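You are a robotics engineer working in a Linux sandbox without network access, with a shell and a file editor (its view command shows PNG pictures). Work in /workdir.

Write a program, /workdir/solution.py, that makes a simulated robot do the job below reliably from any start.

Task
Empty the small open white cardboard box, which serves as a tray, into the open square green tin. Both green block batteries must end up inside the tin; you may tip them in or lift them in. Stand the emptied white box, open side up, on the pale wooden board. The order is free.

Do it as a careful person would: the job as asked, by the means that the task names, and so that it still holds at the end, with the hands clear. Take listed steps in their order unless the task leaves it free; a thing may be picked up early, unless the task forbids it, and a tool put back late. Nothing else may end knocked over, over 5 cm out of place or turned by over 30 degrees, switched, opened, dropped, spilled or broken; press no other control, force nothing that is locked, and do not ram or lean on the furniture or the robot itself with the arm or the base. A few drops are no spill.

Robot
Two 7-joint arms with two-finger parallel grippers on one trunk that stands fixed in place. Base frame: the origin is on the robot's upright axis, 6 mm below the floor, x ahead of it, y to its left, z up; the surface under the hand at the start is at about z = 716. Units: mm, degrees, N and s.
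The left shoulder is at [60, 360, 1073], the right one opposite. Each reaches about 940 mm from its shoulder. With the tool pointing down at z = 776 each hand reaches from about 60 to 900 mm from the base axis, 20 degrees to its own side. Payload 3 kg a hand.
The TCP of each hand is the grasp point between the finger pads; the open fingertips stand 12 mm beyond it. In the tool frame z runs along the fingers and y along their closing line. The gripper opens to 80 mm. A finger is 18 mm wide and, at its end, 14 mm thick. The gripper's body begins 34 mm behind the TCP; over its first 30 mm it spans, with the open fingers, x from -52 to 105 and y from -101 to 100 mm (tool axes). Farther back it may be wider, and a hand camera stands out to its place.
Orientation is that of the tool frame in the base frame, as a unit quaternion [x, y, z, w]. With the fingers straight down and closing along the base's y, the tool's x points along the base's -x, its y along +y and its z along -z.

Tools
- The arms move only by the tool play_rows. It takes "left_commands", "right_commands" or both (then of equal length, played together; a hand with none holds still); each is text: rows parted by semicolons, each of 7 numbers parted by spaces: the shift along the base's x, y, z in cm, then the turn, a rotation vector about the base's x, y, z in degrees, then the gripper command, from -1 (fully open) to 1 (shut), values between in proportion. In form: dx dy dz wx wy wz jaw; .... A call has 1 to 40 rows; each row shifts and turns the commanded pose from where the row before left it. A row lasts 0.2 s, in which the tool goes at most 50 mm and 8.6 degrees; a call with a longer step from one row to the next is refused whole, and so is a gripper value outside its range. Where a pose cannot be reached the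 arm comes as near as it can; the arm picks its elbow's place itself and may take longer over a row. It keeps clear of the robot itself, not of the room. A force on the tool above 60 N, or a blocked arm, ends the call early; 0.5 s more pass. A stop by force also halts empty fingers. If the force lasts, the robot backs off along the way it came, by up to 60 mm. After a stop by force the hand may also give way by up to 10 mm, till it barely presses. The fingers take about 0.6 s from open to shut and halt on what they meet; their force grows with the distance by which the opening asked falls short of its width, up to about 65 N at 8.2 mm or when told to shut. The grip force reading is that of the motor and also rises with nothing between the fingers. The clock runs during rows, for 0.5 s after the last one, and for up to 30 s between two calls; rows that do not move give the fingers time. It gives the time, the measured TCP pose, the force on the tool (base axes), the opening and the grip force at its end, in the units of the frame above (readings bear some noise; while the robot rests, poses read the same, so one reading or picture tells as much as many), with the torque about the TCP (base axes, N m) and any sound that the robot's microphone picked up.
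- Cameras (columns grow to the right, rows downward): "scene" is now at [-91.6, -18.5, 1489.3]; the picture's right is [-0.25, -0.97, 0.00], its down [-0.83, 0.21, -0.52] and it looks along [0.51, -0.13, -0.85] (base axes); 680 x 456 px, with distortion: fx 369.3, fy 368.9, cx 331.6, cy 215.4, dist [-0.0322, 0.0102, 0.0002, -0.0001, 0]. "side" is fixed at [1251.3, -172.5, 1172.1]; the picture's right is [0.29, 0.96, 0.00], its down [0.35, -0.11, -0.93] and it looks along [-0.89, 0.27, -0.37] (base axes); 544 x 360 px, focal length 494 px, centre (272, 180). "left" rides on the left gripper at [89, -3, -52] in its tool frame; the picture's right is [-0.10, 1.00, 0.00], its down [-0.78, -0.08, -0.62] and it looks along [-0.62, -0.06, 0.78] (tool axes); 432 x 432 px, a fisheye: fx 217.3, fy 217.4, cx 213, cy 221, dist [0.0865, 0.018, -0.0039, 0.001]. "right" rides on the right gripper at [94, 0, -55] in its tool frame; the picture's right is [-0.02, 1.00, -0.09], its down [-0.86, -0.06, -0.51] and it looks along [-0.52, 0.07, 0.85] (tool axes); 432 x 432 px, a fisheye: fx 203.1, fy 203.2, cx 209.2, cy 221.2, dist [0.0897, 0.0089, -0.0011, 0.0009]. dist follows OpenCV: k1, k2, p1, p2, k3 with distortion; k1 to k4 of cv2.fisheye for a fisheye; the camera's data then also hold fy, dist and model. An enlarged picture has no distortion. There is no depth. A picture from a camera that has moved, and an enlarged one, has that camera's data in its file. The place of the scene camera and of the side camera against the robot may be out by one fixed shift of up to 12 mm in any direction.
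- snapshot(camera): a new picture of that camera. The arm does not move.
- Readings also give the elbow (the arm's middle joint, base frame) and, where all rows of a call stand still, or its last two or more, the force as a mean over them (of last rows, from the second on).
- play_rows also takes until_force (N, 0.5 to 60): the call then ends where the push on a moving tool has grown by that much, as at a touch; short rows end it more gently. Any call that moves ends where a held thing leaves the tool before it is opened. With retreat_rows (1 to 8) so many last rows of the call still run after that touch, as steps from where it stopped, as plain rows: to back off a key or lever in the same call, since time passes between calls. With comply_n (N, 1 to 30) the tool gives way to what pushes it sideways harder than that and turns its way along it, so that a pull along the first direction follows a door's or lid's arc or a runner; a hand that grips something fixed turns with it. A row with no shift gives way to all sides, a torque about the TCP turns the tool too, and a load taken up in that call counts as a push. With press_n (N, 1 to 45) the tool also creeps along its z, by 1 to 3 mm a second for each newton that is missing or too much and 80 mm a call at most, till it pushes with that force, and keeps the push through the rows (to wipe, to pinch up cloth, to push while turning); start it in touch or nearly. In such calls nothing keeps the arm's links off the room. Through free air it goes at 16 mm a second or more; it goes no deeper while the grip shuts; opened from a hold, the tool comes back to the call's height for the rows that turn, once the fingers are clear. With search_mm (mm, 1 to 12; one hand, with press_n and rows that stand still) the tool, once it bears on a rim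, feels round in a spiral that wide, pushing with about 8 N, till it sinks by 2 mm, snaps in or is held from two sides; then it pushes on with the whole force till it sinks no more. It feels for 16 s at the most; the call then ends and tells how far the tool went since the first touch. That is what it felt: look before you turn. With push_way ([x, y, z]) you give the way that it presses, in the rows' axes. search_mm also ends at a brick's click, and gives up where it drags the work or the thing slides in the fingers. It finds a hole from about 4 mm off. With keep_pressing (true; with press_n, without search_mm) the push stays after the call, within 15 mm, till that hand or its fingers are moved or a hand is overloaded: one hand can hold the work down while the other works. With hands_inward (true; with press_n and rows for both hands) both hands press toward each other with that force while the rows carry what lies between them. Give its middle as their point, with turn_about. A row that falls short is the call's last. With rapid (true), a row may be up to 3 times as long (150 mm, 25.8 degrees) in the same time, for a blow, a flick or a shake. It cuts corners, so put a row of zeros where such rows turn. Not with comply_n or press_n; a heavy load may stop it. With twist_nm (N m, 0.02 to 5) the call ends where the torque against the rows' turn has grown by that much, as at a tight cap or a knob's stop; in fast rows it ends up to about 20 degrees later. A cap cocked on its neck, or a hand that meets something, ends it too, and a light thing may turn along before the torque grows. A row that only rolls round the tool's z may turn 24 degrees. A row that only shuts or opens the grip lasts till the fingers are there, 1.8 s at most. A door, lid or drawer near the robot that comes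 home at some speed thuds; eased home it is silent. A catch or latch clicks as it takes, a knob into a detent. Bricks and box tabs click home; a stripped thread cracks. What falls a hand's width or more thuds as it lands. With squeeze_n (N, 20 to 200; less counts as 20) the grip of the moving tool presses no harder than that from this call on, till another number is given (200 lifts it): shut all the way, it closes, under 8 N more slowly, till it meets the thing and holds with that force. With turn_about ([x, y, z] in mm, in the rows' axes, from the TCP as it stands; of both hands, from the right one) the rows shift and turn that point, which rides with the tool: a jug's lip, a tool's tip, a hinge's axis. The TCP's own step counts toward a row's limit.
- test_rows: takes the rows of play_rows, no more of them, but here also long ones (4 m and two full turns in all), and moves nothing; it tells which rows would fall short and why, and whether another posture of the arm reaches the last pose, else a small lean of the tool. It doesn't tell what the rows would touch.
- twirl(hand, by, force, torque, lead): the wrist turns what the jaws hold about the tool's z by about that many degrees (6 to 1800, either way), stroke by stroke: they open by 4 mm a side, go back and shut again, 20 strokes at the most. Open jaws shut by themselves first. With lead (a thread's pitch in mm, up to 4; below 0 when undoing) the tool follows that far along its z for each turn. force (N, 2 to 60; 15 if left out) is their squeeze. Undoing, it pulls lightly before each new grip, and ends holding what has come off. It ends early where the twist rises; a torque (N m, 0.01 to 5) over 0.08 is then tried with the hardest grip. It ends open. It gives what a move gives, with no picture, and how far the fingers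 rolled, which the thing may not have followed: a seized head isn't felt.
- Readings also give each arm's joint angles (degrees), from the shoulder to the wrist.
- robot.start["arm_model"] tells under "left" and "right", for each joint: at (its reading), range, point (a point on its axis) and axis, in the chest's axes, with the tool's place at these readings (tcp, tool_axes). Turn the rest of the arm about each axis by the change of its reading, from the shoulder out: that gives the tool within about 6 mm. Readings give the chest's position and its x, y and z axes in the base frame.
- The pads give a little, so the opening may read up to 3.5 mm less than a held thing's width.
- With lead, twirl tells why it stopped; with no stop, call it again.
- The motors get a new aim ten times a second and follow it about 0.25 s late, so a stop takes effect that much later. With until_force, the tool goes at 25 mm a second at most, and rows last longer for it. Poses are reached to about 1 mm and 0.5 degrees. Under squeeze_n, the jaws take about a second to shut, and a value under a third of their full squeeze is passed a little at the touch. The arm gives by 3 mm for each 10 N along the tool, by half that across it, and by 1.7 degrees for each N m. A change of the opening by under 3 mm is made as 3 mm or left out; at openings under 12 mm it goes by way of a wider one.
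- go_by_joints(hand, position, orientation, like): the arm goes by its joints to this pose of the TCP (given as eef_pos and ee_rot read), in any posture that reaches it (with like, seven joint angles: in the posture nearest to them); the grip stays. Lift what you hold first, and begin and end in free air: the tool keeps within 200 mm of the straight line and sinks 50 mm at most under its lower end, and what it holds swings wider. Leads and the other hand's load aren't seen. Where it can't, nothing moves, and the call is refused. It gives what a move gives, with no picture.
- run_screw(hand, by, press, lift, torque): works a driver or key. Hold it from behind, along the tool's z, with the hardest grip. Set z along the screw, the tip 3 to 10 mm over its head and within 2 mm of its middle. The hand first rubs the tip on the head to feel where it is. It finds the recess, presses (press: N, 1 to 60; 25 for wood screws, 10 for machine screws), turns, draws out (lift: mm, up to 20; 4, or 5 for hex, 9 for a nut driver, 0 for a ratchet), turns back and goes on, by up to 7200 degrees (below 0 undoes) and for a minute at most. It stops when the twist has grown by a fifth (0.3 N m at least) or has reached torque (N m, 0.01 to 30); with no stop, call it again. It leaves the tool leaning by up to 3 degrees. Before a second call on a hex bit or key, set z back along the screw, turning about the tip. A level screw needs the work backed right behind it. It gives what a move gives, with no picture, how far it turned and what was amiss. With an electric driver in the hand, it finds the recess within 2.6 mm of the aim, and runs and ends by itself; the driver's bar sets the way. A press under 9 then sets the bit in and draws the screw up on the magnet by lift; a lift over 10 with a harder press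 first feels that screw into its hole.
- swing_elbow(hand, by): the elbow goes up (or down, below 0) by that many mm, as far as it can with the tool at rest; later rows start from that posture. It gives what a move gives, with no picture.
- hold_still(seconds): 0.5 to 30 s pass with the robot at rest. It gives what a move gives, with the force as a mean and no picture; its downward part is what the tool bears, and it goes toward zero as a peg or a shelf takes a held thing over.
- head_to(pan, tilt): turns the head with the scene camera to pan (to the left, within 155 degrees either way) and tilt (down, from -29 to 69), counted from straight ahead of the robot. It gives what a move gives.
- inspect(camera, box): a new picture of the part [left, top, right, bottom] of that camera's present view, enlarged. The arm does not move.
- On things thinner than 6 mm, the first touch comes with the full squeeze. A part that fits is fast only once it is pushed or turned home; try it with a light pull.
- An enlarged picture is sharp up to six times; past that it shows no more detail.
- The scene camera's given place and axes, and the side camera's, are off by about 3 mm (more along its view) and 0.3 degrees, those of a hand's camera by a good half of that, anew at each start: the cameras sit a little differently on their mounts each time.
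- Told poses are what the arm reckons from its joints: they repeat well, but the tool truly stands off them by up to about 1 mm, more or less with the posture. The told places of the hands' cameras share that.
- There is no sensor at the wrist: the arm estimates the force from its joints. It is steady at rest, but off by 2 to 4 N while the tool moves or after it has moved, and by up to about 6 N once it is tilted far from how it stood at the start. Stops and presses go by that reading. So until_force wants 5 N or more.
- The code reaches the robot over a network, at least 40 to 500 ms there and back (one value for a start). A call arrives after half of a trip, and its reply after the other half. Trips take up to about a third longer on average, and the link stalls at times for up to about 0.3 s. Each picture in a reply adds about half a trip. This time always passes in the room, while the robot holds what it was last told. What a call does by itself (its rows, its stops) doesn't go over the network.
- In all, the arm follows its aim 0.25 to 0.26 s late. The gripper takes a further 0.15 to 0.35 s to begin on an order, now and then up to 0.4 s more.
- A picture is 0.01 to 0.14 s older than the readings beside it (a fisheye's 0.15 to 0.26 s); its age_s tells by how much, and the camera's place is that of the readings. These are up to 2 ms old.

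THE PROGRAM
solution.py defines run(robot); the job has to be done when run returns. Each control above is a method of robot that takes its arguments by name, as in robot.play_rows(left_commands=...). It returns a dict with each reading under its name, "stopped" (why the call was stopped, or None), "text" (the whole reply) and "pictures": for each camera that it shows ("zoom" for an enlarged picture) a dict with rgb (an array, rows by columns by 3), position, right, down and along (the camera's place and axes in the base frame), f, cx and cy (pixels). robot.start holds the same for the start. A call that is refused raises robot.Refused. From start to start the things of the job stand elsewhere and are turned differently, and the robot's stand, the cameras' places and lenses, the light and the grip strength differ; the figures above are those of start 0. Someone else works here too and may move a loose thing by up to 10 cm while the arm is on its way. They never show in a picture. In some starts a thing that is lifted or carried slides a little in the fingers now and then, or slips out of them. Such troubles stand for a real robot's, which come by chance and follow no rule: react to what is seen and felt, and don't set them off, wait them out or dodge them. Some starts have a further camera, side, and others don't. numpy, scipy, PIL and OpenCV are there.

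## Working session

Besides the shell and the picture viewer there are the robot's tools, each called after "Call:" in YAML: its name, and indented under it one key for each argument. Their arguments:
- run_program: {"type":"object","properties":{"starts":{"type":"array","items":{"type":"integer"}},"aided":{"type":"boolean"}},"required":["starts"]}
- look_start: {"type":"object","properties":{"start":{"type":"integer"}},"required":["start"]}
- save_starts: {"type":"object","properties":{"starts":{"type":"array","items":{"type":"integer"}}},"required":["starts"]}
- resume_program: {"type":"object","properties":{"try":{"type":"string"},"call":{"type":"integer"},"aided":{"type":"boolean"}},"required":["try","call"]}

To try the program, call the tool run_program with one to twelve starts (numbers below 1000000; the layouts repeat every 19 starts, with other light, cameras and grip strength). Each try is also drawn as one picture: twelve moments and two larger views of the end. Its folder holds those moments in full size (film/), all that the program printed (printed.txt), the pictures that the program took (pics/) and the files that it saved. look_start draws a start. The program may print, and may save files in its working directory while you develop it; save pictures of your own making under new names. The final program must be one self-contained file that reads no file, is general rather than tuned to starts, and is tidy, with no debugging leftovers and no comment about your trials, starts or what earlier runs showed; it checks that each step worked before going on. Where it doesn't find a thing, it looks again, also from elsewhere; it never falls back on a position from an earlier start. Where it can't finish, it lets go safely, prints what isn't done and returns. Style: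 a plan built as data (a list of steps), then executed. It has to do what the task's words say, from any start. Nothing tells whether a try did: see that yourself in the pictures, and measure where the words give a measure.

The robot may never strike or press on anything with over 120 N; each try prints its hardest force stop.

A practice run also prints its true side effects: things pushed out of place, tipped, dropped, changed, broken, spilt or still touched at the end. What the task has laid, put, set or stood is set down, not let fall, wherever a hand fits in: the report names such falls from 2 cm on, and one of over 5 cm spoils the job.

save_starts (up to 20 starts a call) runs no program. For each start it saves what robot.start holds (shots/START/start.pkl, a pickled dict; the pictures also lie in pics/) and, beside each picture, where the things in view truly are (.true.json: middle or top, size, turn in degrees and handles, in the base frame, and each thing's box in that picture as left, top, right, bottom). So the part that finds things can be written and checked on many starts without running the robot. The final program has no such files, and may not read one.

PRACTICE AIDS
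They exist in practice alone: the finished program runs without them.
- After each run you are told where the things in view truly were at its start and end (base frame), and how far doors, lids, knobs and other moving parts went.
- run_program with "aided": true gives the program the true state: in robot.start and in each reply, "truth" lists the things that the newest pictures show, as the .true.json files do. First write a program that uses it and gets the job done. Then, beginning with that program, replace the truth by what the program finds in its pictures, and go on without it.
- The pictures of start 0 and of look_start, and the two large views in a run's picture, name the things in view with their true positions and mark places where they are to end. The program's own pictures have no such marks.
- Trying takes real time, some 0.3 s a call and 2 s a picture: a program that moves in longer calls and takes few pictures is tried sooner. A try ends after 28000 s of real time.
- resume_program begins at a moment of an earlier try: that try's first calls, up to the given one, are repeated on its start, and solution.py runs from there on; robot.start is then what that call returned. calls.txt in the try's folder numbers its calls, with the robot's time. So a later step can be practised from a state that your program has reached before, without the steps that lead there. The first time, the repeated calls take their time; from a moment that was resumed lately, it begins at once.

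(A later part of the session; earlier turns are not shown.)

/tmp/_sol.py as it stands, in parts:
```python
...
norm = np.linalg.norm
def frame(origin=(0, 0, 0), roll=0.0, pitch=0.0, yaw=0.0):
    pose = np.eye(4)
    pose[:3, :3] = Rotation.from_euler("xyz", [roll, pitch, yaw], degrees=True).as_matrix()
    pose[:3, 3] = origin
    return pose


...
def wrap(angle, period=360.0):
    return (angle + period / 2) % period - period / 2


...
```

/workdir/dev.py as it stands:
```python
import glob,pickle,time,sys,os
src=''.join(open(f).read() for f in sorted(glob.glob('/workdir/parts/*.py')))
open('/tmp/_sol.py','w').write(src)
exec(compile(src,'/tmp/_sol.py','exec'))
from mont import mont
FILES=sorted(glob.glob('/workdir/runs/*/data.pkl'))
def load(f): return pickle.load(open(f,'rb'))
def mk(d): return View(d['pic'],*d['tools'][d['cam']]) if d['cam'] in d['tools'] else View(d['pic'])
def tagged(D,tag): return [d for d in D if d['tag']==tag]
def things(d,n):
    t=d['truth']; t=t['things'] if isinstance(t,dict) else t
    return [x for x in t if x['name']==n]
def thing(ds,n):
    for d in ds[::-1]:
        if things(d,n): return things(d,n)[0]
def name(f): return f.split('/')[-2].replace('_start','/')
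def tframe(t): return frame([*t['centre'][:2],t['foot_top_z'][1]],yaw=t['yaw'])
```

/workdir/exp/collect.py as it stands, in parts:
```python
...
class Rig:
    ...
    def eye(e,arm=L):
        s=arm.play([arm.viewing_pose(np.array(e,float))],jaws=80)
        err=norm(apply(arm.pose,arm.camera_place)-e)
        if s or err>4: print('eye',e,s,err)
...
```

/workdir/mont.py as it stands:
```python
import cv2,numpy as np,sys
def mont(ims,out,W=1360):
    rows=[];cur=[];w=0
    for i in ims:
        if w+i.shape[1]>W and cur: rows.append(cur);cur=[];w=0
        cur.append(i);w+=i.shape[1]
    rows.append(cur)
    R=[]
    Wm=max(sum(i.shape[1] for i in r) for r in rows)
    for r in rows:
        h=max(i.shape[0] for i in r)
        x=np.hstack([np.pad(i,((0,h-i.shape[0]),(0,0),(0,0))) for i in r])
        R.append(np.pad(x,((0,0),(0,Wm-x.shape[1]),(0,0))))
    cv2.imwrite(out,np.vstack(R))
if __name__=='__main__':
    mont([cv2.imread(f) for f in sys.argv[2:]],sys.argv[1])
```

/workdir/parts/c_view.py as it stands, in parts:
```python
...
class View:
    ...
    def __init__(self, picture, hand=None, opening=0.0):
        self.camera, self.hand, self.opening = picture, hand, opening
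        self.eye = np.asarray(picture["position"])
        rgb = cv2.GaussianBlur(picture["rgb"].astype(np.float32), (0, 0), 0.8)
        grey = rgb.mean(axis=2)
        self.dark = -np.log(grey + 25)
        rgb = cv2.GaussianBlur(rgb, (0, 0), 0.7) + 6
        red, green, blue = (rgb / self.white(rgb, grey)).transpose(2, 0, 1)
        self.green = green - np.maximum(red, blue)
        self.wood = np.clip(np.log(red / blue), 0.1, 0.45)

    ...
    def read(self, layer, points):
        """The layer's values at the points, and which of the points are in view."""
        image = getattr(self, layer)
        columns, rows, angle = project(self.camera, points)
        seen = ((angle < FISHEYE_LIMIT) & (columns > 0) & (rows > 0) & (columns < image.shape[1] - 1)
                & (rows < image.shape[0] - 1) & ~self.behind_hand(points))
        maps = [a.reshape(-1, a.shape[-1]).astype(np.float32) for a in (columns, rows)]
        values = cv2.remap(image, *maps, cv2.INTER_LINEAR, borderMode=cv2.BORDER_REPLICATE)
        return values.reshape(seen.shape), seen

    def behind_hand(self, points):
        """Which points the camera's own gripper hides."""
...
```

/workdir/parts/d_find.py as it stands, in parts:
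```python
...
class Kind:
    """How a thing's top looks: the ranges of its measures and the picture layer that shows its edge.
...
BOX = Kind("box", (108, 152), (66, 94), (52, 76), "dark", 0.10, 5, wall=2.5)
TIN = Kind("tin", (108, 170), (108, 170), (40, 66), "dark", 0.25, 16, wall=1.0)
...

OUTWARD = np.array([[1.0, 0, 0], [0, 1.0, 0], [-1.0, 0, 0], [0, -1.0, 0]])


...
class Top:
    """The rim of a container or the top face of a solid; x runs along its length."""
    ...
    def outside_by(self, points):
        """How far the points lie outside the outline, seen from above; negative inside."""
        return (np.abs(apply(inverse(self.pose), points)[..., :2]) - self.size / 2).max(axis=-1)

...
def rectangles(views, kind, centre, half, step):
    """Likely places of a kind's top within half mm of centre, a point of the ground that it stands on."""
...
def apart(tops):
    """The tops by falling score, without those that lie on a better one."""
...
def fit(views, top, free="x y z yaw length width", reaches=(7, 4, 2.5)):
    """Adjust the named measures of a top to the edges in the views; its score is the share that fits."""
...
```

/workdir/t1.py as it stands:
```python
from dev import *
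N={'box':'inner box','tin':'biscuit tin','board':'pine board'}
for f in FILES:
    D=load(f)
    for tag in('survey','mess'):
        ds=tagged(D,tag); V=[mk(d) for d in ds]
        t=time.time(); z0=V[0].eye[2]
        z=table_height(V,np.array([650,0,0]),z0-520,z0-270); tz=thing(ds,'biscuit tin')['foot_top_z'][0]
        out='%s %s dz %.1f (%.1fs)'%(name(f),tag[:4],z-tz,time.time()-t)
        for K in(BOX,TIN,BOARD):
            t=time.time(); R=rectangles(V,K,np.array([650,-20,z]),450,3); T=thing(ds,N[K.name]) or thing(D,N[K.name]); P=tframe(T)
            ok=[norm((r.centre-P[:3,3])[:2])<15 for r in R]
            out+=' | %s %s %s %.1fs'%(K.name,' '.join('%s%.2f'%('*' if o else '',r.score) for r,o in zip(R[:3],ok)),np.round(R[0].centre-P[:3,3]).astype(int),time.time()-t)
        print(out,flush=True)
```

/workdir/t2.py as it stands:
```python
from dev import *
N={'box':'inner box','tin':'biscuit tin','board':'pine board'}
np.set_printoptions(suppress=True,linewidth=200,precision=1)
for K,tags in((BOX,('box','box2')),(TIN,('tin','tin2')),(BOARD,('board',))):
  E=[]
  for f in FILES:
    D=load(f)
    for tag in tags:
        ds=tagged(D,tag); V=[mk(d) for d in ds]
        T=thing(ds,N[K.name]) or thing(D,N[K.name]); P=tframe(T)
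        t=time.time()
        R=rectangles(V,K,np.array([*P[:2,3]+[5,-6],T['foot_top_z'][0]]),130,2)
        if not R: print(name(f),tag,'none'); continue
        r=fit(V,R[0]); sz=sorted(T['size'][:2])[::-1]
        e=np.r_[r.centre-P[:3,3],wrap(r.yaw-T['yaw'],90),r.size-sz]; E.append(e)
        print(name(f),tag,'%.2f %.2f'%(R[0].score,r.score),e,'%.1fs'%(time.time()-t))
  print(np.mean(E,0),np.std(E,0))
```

```bash
cd /workdir && python3 - <<'EOF'
s=open('parts/d_find.py').read()
s=s.replace('''
OUTWARD =''','''THIN, WIDE, TALL = (14, 21), (22, 32), (39, 53)
STANDING = Kind("battery", WIDE, THIN, TALL, "green", 0.04, 3)
FLAT = Kind("battery", TALL, WIDE, THIN, "green", 0.04, 3)
ON_EDGE = Kind("battery", TALL, THIN, WIDE, "green", 0.04, 3)

OUTWARD =''')
open('parts/d_find.py','w').write(s)
s=open('parts/c_view.py').read()
s=s.replace('''        self.eye = np.asarray(picture["position"])
''','''        self.eye = np.asarray(picture["position"])
        self.rims = []
''').replace("& ~self.behind_hand(points))","& ~self.behind_hand(points) & ~self.behind_walls(points))")
s=s.rstrip('\n')+'''

    def behind_walls(self, points):
        """Which points the walls under the known rims hide."""
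        hidden = np.zeros(points.shape[:-1], bool)
        for rim in self.rims:
            share = np.minimum((self.eye[2] - rim.z) / (self.eye[2] - points[..., 2:]), 1)
            hidden |= (rim.outside_by(points) > 0) != (rim.outside_by(self.eye + share * (points - self.eye)) > 0)
        return hidden

'''
open('parts/c_view.py','w').write(s)
EOF
cat >> dev.py <<'EOF'
N={'box':'inner box','tin':'biscuit tin','board':'pine board'}
np.set_printoptions(suppress=True,linewidth=200,precision=1)
def ttop(K,T):
    P=tframe(T); s=np.array(T['size'][:2],float)
    if s[0]<s[1]: P=P@frame(yaw=90); s=s[::-1]
    return Top(K,P,s,1)
def upto(D,d): return D[:[i for i,x in enumerate(D) if x is d][0]+1]
EOF
cat > t3.py <<'EOF'
from dev import *
E=[]
for f in FILES:
    D=load(f)
    for tag in sys.argv[1:]:
        ds=tagged(D,tag)
        if not ds: continue
        V=[mk(d) for d in ds]; U=upto(D,ds[-1])
        box,tin=[ttop(K,thing(U,N[K.name])) for K in(BOX,TIN)]; tz=thing(U,'biscuit tin')['foot_top_z'][0]
        for v in V: v.rims=[box,tin]
        B=max([things(d,'block battery') for d in ds],key=len)
        c=ds[0]['pic']['position'].copy(); c[2]=tz+2
        t=time.time(); C=[]
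        for K,n in((STANDING,'S'),(FLAT,'F'),(ON_EDGE,'E')):
            for r in (rectangles(V,K,c,90,1.5) if tag!='mess' else rectangles(V,K,np.array([650,0,tz+2]),320,2.5))[:3]:
                q=fit(V,r,reaches=(3,2)); C.append((n,r,q))
        out=''
        for n,r,q in sorted(C,key=lambda c:-c[2].score)[:5]:
            b=min(B,key=lambda b:norm(tframe(b)[:3,3]-q.centre)) if B else None
            e=q.centre-tframe(b)[:3,3] if b else np.ones(3)*99
            out+=' %s %.2f/%.2f'%(n,r.score,q.score)+(' %s y%.0f %s h%d t%d|'%(np.round(e).astype(int),wrap(q.yaw-b['yaw'],90),np.round(q.size).astype(int),np.diff(b['foot_top_z'])[0],b['tilt']) if norm(e)<9 else ' -|')
        print(name(f),tag,len(B),out,'%.1fs'%(time.time()-t),flush=True)
EOF
python3 t3.py box bat0 bat1
```

```text
009/2 box 2  S 0.84/0.93 [2 0 0] y0 [25 17] h46 t0| S 0.83/0.89 [ 1 -1 -2] y1 [25 17] h46 t0| E 0.37/0.63 -| S 0.35/0.54 -| F 0.39/0.52 -| 0.8s
009/2 bat0 2  S 0.84/0.96 [ 2  1 -3] y0 [25 17] h46 t0| F 0.44/0.86 -| F 0.52/0.65 -| E 0.44/0.56 -| S 0.32/0.55 -| 0.8s
009/2 bat1 2  F 0.88/0.97 [-1  0  2] y-0 [42 25] h17 t90| E 0.56/0.84 [2 4 3] y1 [42 14] h17 t90| E 0.57/0.83 [-5 -4  3] y-0 [42 14] h17 t90| S 0.59/0.71 -| E 0.30/0.56 -| 0.7s
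009/4 box 2  S 0.89/0.90 [ 3  1 -4] y-0 [26 17] h46 t0| S 0.87/0.90 [ 3  0 -5] y-0 [26 17] h46 t0| E 0.36/0.62 [-1 -3 -6] y2 [38 18] h46 t0| S 0.42/0.58 -| E 0.28/0.55 -| 0.7s
009/4 bat0 2  E 0.87/0.96 [ 1 -1 -3] y-15 [42 17] h26 t90| F 0.69/0.87 [ 1 -2 -5] y-15 [44 17] h26 t90| E 0.29/0.51 -| F 0.28/0.49 -| S 0.27/0.49 -| 0.7s
009/4 bat1 2  E 0.87/0.95 [ 4  2 -3] y-4 [43 17] h25 t90| F 0.68/0.94 [ 4  2 -3] y-3 [43 17] h25 t90| S 0.40/0.49 -| S 0.31/0.45 -| S 0.31/0.45 -| 0.7s
010/32 box 2  S 0.85/0.89 [ 2  0 -6] y-0 [26 17] h46 t0| S 0.84/0.89 [ 1  0 -6] y-0 [25 17] h46 t0| S 0.47/0.67 -| E 0.38/0.61 [-2 -4 -7] y1 [37 18] h46 t0| E 0.32/0.55 -| 0.8s
010/32 bat0 2  S 0.82/0.96 -| F 0.42/0.74 -| S 0.54/0.67 -| S 0.41/0.63 -| E 0.43/0.57 -| 0.7s
010/32 bat1 2  F 0.78/0.94 [ 0  1 -1] y1 [42 24] h17 t90| E 0.59/0.83 [-2 -4 -1] y0 [42 14] h17 t90| S 0.47/0.58 -| S 0.36/0.55 -| S 0.29/0.54 -| 0.7s
010/33 box 2  S 0.87/0.91 [ 1 -2 -6] y0 [28 19] h52 t0| S 0.87/0.90 [ 1 -1 -7] y0 [29 19] h52 t0| E 0.43/0.75 -| F 0.44/0.51 -| E 0.45/0.50 -| 0.7s
010/33 bat0 2  S 0.86/0.96 [ 0 -2 -8] y-0 [28 19] h52 t0| F 0.42/0.50 -| E 0.42/0.49 -| S 0.26/0.46 -| 0.6s
010/33 bat1 2  F 0.87/0.95 [-2 -3 -4] y-0 [48 28] h19 t90| E 0.47/0.85 [-2 -3 -2] y-0 [47 27] h19 t90| S 0.49/0.50 -| E 0.35/0.50 -| S 0.34/0.47 -| 0.7s
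010/34 box 2  S 0.91/0.94 [ 3 -1 -5] y-0 [25 17] h46 t0| S 0.90/0.93 [ 3 -1 -4] y0 [25 17] h46 t0| S 0.43/0.64 -| F 0.44/0.55 -| E 0.41/0.54 -| 0.8s
010/34 bat0 2  F 0.84/0.97 [ 2 -1 -2] y0 [42 24] h16 t90| E 0.45/0.73 [ 1 -1  1] y1 [41 23] h16 t90| E 0.34/0.67 -| S 0.48/0.53 -| E 0.32/0.51 -| 0.7s
010/34 bat1 2  F 0.83/0.96 [ 2  0 -1] y0 [42 24] h16 t90| E 0.59/0.84 [ 6  3 -1] y1 [42 14] h16 t90| E 0.49/0.79 [-2 -4  1] y-1 [41 14] h16 t90| S 0.56/0.72 -| F 0.28/0.67 -| 0.7s
010/35 box 2  S 0.88/0.92 -| S 0.87/0.92 -| E 0.45/0.85 -| E 0.50/0.75 -| S 0.40/0.60 -| 0.8s
010/35 bat0 2  F 0.92/0.96 [ 2 -4 -4] y-0 [47 27] h19 t90| S 0.84/0.94 [ 0 -3 -6] y1 [28 19] h51 t0| E 0.58/0.76 [-1 -7 -2] y0 [47 18] h19 t90| E 0.45/0.74 -| E 0.37/0.65 -| 0.8s
010/35 bat1 2  F 0.90/0.97 [ 2 -4 -5] y-0 [47 27] h19 t90| S 0.80/0.88 -| E 0.47/0.76 -| F 0.41/0.68 -| E 0.44/0.65 [ 2 -4  0] y-0 [46 24] h19 t90| 0.8s
010/36 box 2  S 0.90/0.92 [ 1  0 -8] y0 [25 17] h46 t0| S 0.88/0.92 [ 1  1 -8] y-1 [26 17] h46 t0| E 0.45/0.65 -| E 0.31/0.58 -| E 0.34/0.57 -| 0.8s
010/36 bat0 2  F 0.69/0.80 [ 3  0 -5] y0 [42 24] h16 t90| E 0.51/0.71 [ 3 -1 -3] y1 [42 22] h16 t90| S 0.39/0.45 -| E 0.26/0.42 -| S 0.37/0.41 -| 0.7s
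010/36 bat1 2  S 0.82/0.95 [ 1  1 -9] y0 [25 17] h46 t0| E 0.36/0.60 -| E 0.36/0.56 -| E 0.33/0.52 -| F 0.33/0.48 -| 0.7s
010/37 box 2  S 0.83/0.90 [-1 -3 -8] y0 [26 17] h46 t0| S 0.84/0.85 [-1 -3 -8] y1 [26 17] h46 t0| E 0.40/0.65 -| E 0.27/0.55 -| E 0.38/0.54 -| 0.8s
010/37 bat0 2  F 0.86/0.95 [ 1 -5 -4] y1 [42 27] h17 t90| E 0.66/0.81 [ 2 -5  0] y1 [42 24] h17 t90| S 0.31/0.49 -| F 0.32/0.44 -| E 0.25/0.42 -| 0.7s
010/37 bat1 2  F 0.58/0.83 -| E 0.64/0.66 [ 0 -2 -4] y-34 [43 16] h26 t90| S 0.42/0.61 [-2 -2  5] y-33 [35 15] h26 t90| F 0.30/0.44 -| S 0.27/0.41 -| 0.7s
010/38 box 2  S 0.87/0.94 [ 1  2 -7] y1 [25 17] h46 t0| S 0.83/0.93 [ 1  3 -7] y0 [25 17] h46 t0| E 0.44/0.66 -| S 0.41/0.64 -| E 0.41/0.60 -| 0.8s
010/38 bat0 2  E 0.73/0.67 [ 3  3 -1] y0 [41 16] h25 t90| S 0.38/0.61 [3 2 7] y-1 [36 15] h25 t90| E 0.33/0.60 -| F 0.49/0.56 -| E 0.27/0.49 -| 0.8s
010/38 bat1 2  S 0.83/0.95 -| E 0.45/0.68 -| E 0.32/0.63 -| S 0.31/0.52 -| F 0.37/0.51 -| 0.7s
010/39 box 2  S 0.88/0.92 -| S 0.86/0.92 [-1  0 -9] y-1 [29 19] h52 t0| E 0.41/0.62 -| E 0.43/0.59 -| S 0.38/0.57 -| 0.8s
010/39 bat0 2  S 0.87/0.97 -| F 0.37/0.91 -| S 0.39/0.69 -| E 0.44/0.59 -| S 0.33/0.59 -| 0.7s
010/39 bat1 2  F 0.91/0.96 [-1 -2 -4] y-0 [48 27] h18 t90| E 0.39/0.95 [-1 -2 -3] y-0 [47 27] h18 t90| E 0.31/0.59 -| F 0.27/0.45 -| S 0.32/0.45 -| 0.8s
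010/41 box 2  S 0.86/0.91 [ 1 -2 -7] y-0 [28 18] h51 t0| S 0.88/0.91 [ 1 -2 -7] y-0 [28 18] h51 t0| E 0.44/0.74 -| E 0.43/0.50 -| F 0.41/0.49 -| 0.7s
010/41 bat0 2  S 0.83/0.95 [ 1 -2 -7] y1 [28 19] h51 t0| E 0.50/0.55 -| F 0.46/0.54 -| E 0.33/0.40 -| F 0.28/0.39 -| 0.7s
010/41 bat1 2  F 0.88/0.96 [ 0 -4 -6] y0 [48 27] h19 t90| E 0.30/0.88 [ 0 -5 -4] y0 [47 27] h19 t90| S 0.43/0.46 -| S 0.28/0.31 -| 0.6s
010/43 box 2  S 0.92/0.94 [ 2  0 -6] y0 [29 19] h53 t0| S 0.89/0.93 [ 2  0 -6] y-0 [29 19] h53 t0| E 0.54/0.70 -| F 0.53/0.63 -| F 0.45/0.57 -| 0.7s
010/43 bat0 2  S 0.91/0.97 [ 1  0 -5] y-0 [29 19] h52 t0| E 0.53/0.59 -| F 0.50/0.53 -| E 0.26/0.49 -| E 0.28/0.48 -| 0.7s
010/43 bat1 2  F 0.94/0.97 [ 3 -1 -2] y0 [48 28] h19 t90| E 0.57/0.97 [ 3 -1 -1] y0 [48 28] h19 t90| E 0.28/0.48 -| S 0.33/0.44 -| S 0.32/0.43 -| 0.7s
010/44 box 2  S 0.87/0.87 [-2  1 -8] y-0 [26 17] h47 t0| S 0.86/0.84 [-1  1 -8] y-0 [26 17] h47 t0| E 0.40/0.61 -| E 0.36/0.56 -| F 0.41/0.49 -| 0.7s
010/44 bat0 2  S 0.80/0.91 [-1  1 -9] y0 [26 17] h47 t0| E 0.29/0.57 -| F 0.37/0.48 -| S 0.40/0.31 -| S 0.30/0.20 -| 0.6s
010/44 bat1 2  S 0.86/0.94 -| E 0.28/0.59 -| F 0.41/0.57 -| E 0.34/0.55 -| 0.6s
010/45 box 2  S 0.87/0.90 [ 3  0 -7] y-1 [26 17] h45 t0| S 0.86/0.90 [ 3 -1 -8] y-1 [26 17] h45 t0| E 0.41/0.65 -| E 0.32/0.58 -| F 0.42/0.56 -| 0.7s
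010/45 bat1 2  F 0.59/0.96 [ 1 -2 -3] y-45 [42 16] h25 t90| E 0.88/0.96 [ 2 -2 -2] y-45 [42 16] h25 t90| S 0.52/0.92 [ 1 -2 -1] y-45 [41 16] h25 t90| S 0.28/0.59 -| E 0.29/0.57 -| 0.6s
```

```bash
cd /workdir
cat > t3.py <<'EOF'
from dev import *
E=[]
for f in FILES:
    D=load(f)
    for tag in sys.argv[1:]:
        ds=tagged(D,tag)
        if not ds: continue
        V=[mk(d) for d in ds]; U=upto(D,ds[-1])
        box,tin=[ttop(K,thing(U,N[K.name])) for K in(BOX,TIN)]; tz=thing(U,'biscuit tin')['foot_top_z'][0]
        for v in V: v.rims=[box,tin]
        B=max([things(d,'block battery') for d in ds],key=len)
        c=ds[0]['pic']['position'].copy(); c[2]=tz+2
        t=time.time(); C=[]
        for K in(STANDING,FLAT,ON_EDGE):
            C+=(rectangles(V,K,c,90,1.5) if tag!='mess' else rectangles(V,K,np.array([650,0,tz+2]),320,2.5))
        out=''
        for r in apart(C)[:4]:
            q=fit(V,r,reaches=(3,2))
            b=min(B,key=lambda b:norm(tframe(b)[:3,3]-q.centre)) if B else None
            e=q.centre-tframe(b)[:3,3] if b else np.ones(3)*99
            out+=' %s %.2f/%.2f'%('S' if r.kind is STANDING else 'F' if r.kind is FLAT else 'E',r.score,q.score)+(' %s h%d t%d|'%(np.round(e).astype(int),np.diff(b['foot_top_z'])[0],b['tilt']) if norm(e)<13 else ' -%d|'%norm(e))
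        print(name(f),tag,len(B),out,'%.1fs'%(time.time()-t),flush=True)
EOF
python3 t3.py mess tin2 box2
```

```text
009/2 mess 2  F 0.85/0.72 [0 3 1] h17 t90| S 0.74/0.59 [ 3  2 -5] h46 t0| E 0.54/0.49 -273| F 0.47/0.40 -167| 1.6s
009/2 tin2 2  S 0.39/0.54 -38| S 0.26/0.50 -25| 0.4s
009/2 box2 2  S 0.74/0.88 -25| S 0.43/0.62 -24| S 0.35/0.57 -151| E 0.30/0.41 -161| 0.6s
009/4 mess 2  E 0.81/0.62 [ 4  3 -3] h25 t90| F 0.81/0.65 [ 0  1 -5] h26 t90| F 0.62/0.45 -244| F 0.47/0.40 -126| 1.6s
009/4 tin2 2  E 0.80/0.75 [ 4  1 -5] h25 t90| S 0.48/0.52 -91| E 0.37/0.43 -19| S 0.33/0.38 -82| 0.5s
009/4 box2 2  S 0.41/0.59 -122| S 0.28/0.34 -163| S 0.27/0.39 -19| E 0.26/0.47 -124| 0.6s
010/32 mess 2  F 0.77/0.58 [ 0  2 -3] h17 t90| S 0.70/0.60 -13| F 0.68/0.45 -272| F 0.64/0.56 -35| 1.9s
010/32 tin2 2  F 0.70/0.77 [ 0  1 -1] h17 t90| S 0.33/0.47 -102| 0.5s
010/32 box2 2  S 0.82/0.93 [ 7 -7 -8] h47 t34| S 0.58/0.73 -16| S 0.47/0.63 -70| E 0.36/0.37 -95| 0.6s
010/33 mess 2  F 0.83/0.63 [-6 -5 -4] h19 t90| S 0.75/0.55 [  3   0 -10] h52 t0| E 0.35/0.29 -384| F 0.34/0.21 -417| 1.4s
010/33 tin2 2  0.4s
010/33 box2 2  S 0.87/0.90 [ 1 -2 -6] h52 t0| F 0.30/0.35 -36| S 0.25/0.31 -98| 0.5s
010/34 mess 2  F 0.76/0.55 [ 5  1 -3] h16 t90| F 0.71/0.53 [3 1 0] h16 t90| F 0.62/0.40 -148| F 0.56/0.37 -257| 1.5s
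010/34 tin2 2  F 0.89/0.90 [ 2  0 -1] h16 t90| S 0.53/0.61 -95| S 0.51/0.65 -28| E 0.37/0.51 -16| 0.5s
010/34 box2 2  S 0.42/0.60 -101| S 0.34/0.39 -196| S 0.30/0.38 -198| S 0.27/0.48 -113| 0.5s
010/35 mess 2  F 0.85/0.64 [ 4 -3 -6] h19 t90| S 0.74/0.55 [ 2 -2 -7] h51 t0| F 0.70/0.45 -202| F 0.57/0.51 -180| 1.9s
010/35 tin2 2  F 0.90/0.88 [ 2 -4 -3] h19 t90| F 0.41/0.57 -29| S 0.38/0.50 -38| S 0.36/0.51 -17| 0.5s
010/35 box2 2  S 0.39/0.62 -92| S 0.35/0.30 -171| S 0.33/0.50 -88| S 0.32/0.35 -176| 0.5s
010/36 mess 2  F 0.82/0.60 [ 2  1 -1] h16 t90| S 0.54/0.32 [ 1  1 -7] h46 t0| E 0.51/0.30 -325| F 0.40/0.27 -200| 1.4s
010/36 tin2 2  S 0.69/0.73 [ 0  0 -6] h46 t0| S 0.47/0.51 -107| S 0.37/0.56 -17| S 0.35/0.40 -90| 0.5s
010/36 box2 2  F 0.79/0.90 [ 2  0 -5] h16 t90| S 0.36/0.54 -169| S 0.28/0.42 -158| S 0.28/0.33 -68| 0.5s
010/37 mess 2  F 0.86/0.73 [ 4 -7 -4] h17 t90| E 0.82/0.68 [ 1 -1 -2] h26 t90| E 0.72/0.48 -175| S 0.31/0.26 -207| 1.3s
010/37 tin2 2  S 0.67/0.67 -17| S 0.51/0.57 -26| E 0.32/0.32 -134| S 0.32/0.15 -190| 0.5s
010/37 box2 2  F 0.91/0.93 [ 0 -4 -5] h17 t90| S 0.32/0.43 -30| F 0.30/0.38 -27| 0.5s
010/38 mess 2  F 0.76/0.56 [ 3  5 -7] h25 t90| F 0.60/0.39 -203| S 0.60/0.38 [ 1  3 -7] h46 t0| F 0.48/0.38 -230| 1.5s
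010/38 tin2 2  S 0.85/0.88 [ 1  1 -7] h46 t0| S 0.47/0.73 [-4  0  0] h25 t90| S 0.44/0.52 -14| S 0.44/0.66 [ 3 10  1] h25 t90| 0.5s
010/38 box2 2  S 0.40/0.62 -202| E 0.34/0.35 -192| E 0.32/0.53 -203| S 0.29/0.40 -249| 0.6s
010/39 mess 2  F 0.83/0.59 [ 0 -1 -6] h18 t90| S 0.79/0.60 [-1 -1 -7] h52 t0| F 0.67/0.39 -216| S 0.61/0.57 -198| 1.6s
010/39 tin2 2  F 0.90/0.88 [-1 -2 -4] h18 t90| S 0.34/0.30 -36| S 0.32/0.34 -39| E 0.31/0.61 -23| 0.5s
010/39 box2 2  S 0.85/0.92 [-1  0 -8] h52 t0| S 0.38/0.59 -80| S 0.34/0.43 -79| S 0.29/0.43 -15| 0.6s
010/41 mess 2  F 0.83/0.57 [ 2 -3 -6] h19 t90| F 0.71/0.48 -281| S 0.68/0.44 [ 3 -1 -9] h51 t0| S 0.42/0.31 -247| 1.4s
010/41 tin2 2  F 0.89/0.86 [ 1 -4 -6] h19 t90| S 0.32/0.55 [-5 12  2] h19 t90| E 0.28/0.34 -27| 0.5s
010/41 box2 2  S 0.86/0.89 [ 1 -3 -8] h51 t0| S 0.33/0.42 -132| E 0.27/0.40 -32| S 0.26/0.33 -113| 0.6s
010/43 mess 2  F 0.93/0.75 [ 3  1 -2] h19 t90| S 0.78/0.65 [-1  1 -4] h52 t0| S 0.64/0.57 -18| S 0.55/0.48 -15| 1.4s
010/43 tin2 2  S 0.39/0.41 -272| S 0.31/0.34 -187| S 0.29/0.28 -209| S 0.29/0.32 -175| 0.5s
010/43 box2 2  S 0.92/0.93 [ 2  1 -9] h52 t0| S 0.38/0.47 -20| F 0.30/0.52 -50| S 0.26/0.35 -113| 0.6s
010/44 mess 2  S 0.67/0.47 [-3  1 -7] h47 t0| S 0.52/0.36 [-1  2 -9] h47 t0| F 0.34/0.28 -258| F 0.32/0.17 -206| 1.4s
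010/44 tin2 2  S 0.65/0.72 [-1  2 -8] h47 t0| S 0.53/0.75 [-5 -1 -8] h47 t0| S 0.43/0.58 -19| S 0.34/0.28 -60| 0.5s
010/44 box2 2  S 0.36/0.42 -88| 0.5s
010/45 mess 2  E 0.81/0.64 [ 2  1 -4] h25 t90| F 0.64/0.39 -343| F 0.41/0.32 -22| E 0.33/0.26 [  2 -10   3] h25 t90| 1.4s
010/45 tin2 2  S 0.42/0.36 -254| S 0.33/0.50 -251| 0.4s
010/45 box2 2  E 0.87/0.92 [ 1 -2  1] h25 t90| S 0.48/0.56 -100| S 0.38/0.57 -17| E 0.33/0.45 [-2 12  3] h25 t90| 0.6s
```

```bash
cd /workdir && cat > t0.py <<'EOF'
from dev import *
ims=[]
for f in FILES[2:9]:
    D=load(f)
    for tag in('hover','carry','carrybox'):
        ds=tagged(D,tag)[:1 if tag=='hover' else 3]
        ims+=[cv2.resize(d['pic']['rgb'][...,::-1],(194,160),interpolation=cv2.INTER_AREA) for d in ds]+[np.zeros((160,194,3),np.uint8)]*((1 if tag=='hover' else 3)-len(ds))
mont(ims,'/tmp/m.png')
EOF
python3 t0.py; grep -h -E "^(SLID|LOST|MOVED)" runs/00[5-8]*/printed.txt | cut -c1-90; cat exp/tip.py
```

```text
SLID block battery carry 2 [34. -1. 79.] 0.0
LOST carry 2 stopped in row 6 (left hand): the held thing left the tool; the commanded pos
SLID block battery lift 1 [13.  1. 23.] 0.0
LOST lift 1 stopped in row 2 (left hand): the held thing left the tool; the commanded pose
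SLID block battery carry 1 [2. 0. 2.] 18.2
SLID block battery lift 1 [1. 0. 4.] 16.0
SLID block battery lift 3 [ 1. -0.  3.] 16.3
SLID block battery lift 1 [11. -1. 24.] 0.0
LOST lift 1 stopped in row 2 (left hand): the held thing left the tool; the commanded pose
SLID block battery carry 3 [ 1. -1.  3.] 18.0
SLID inner box lift 1 [ 8.  0. 31.] 0.0
LOST lift 1 stopped in row 3 (left hand): the held thing left the tool; the commanded pose
SLID inner box lift 2 [15. -0. 60.] 0.0
LOST lift 2 stopped in row 3 (left hand): the held thing left the tool; the commanded pose
SLID block battery lift 1 [ 4.  0. 13.] 14.8
SLID block battery carry 2 [55.  7. 67.] 0.0
LOST carry 2 stopped in row 5 (left hand): the held thing left the tool; the commanded pos
MOVED hover biscuit tin [581.0, -45.0, 728.0] [575.0, -51.0, 728.0]
SLID inner box lift 1 [ 9. -1. 31.] 0.0
LOST lift 1 stopped in row 3 (left hand): the held thing left the tool; the commanded pose
def run(robot):
    b=Bot(robot); h='left'
    log(b.tr())
    b.go('right',[F((380,-480,1100))@DOWN],80,tag='park')
    def box():
        t=b.things('inner box')[0]; return F((*t['centre'][:2],t['foot_top_z'][0]),z=t['yaw']%180),t['size']
    for attempt in range(4):
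        for k in range(2):
            B,(L,W,H)=box()
            G=F((-L/2+25,W/2-1,H-9),y=-20)@DOWN
            b.go(h,[F((0,0,50))@B@G],20,tag='hover')
        b.go(h,[B@G],20,step=10,tag='down',until_force=10)
        if np.abs(box()[0]-B).max()>3: b.go(h,[F((0,0,50))@B@G],20,tag='back'); continue
        b.go(h,[b.pose(h)]*2,0,tag='shut')
        if b.go(h,[F((0,0,80))@B@G],0,step=10,tag='lift')['stopped']: b.go(h,[F((0,0,50))@b.pose(h)],20,tag='lost');continue
        t=b.things('biscuit tin')[0]; S=t['size'][0]; top=t['foot_top_z'][1]
        def pour(phi,dz): return F((*t['centre'][:2],top+dz),z=70)@F((-5,0,0),y=phi)@F((-L/2,0,-H))@G
        seq=[(0,H+20),(30,H*.87+15),(60,H*.5+12),(90,10),(100,5),(105,2),(110,0),(115,0),(120,0),(125,10),(130,25),(135,45)]
        log(b.test(h,[pour(*a) for a in seq]))
        bad=False
        for a in seq:
            if b.go(h,[pour(*a)]*2,0,step=20,turn=5,tag='pour%d'%a[0])['stopped']: bad=True;break
        if not bad: bad=b.go(h,[pour(*a) for a in [(120,30),(90,15),(60,H*.5+15),(30,H*.87+15),(0,H+20)]],0,step=20,turn=7,tag='unpour')['stopped']
        if not bad:
            t=b.things('pine board')[0]
            P=F((*t['centre'][:2],t['foot_top_z'][1]),z=20)
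            bad=b.go(h,[F((0,0,50))@P@G],0,step=20,tag='carry')['stopped']
        if bad:
            b.go(h,[b.pose(h)],0,tag='lost'); return
        b.go(h,[F((0,0,-5))@P@G],0,step=5,tag='set',until_force=6)
        b.go(h,[b.pose(h)]*2,20,tag='open')
        b.go(h,[F((0,0,100))@P@G],20,step=20,tag='up')
        return
```

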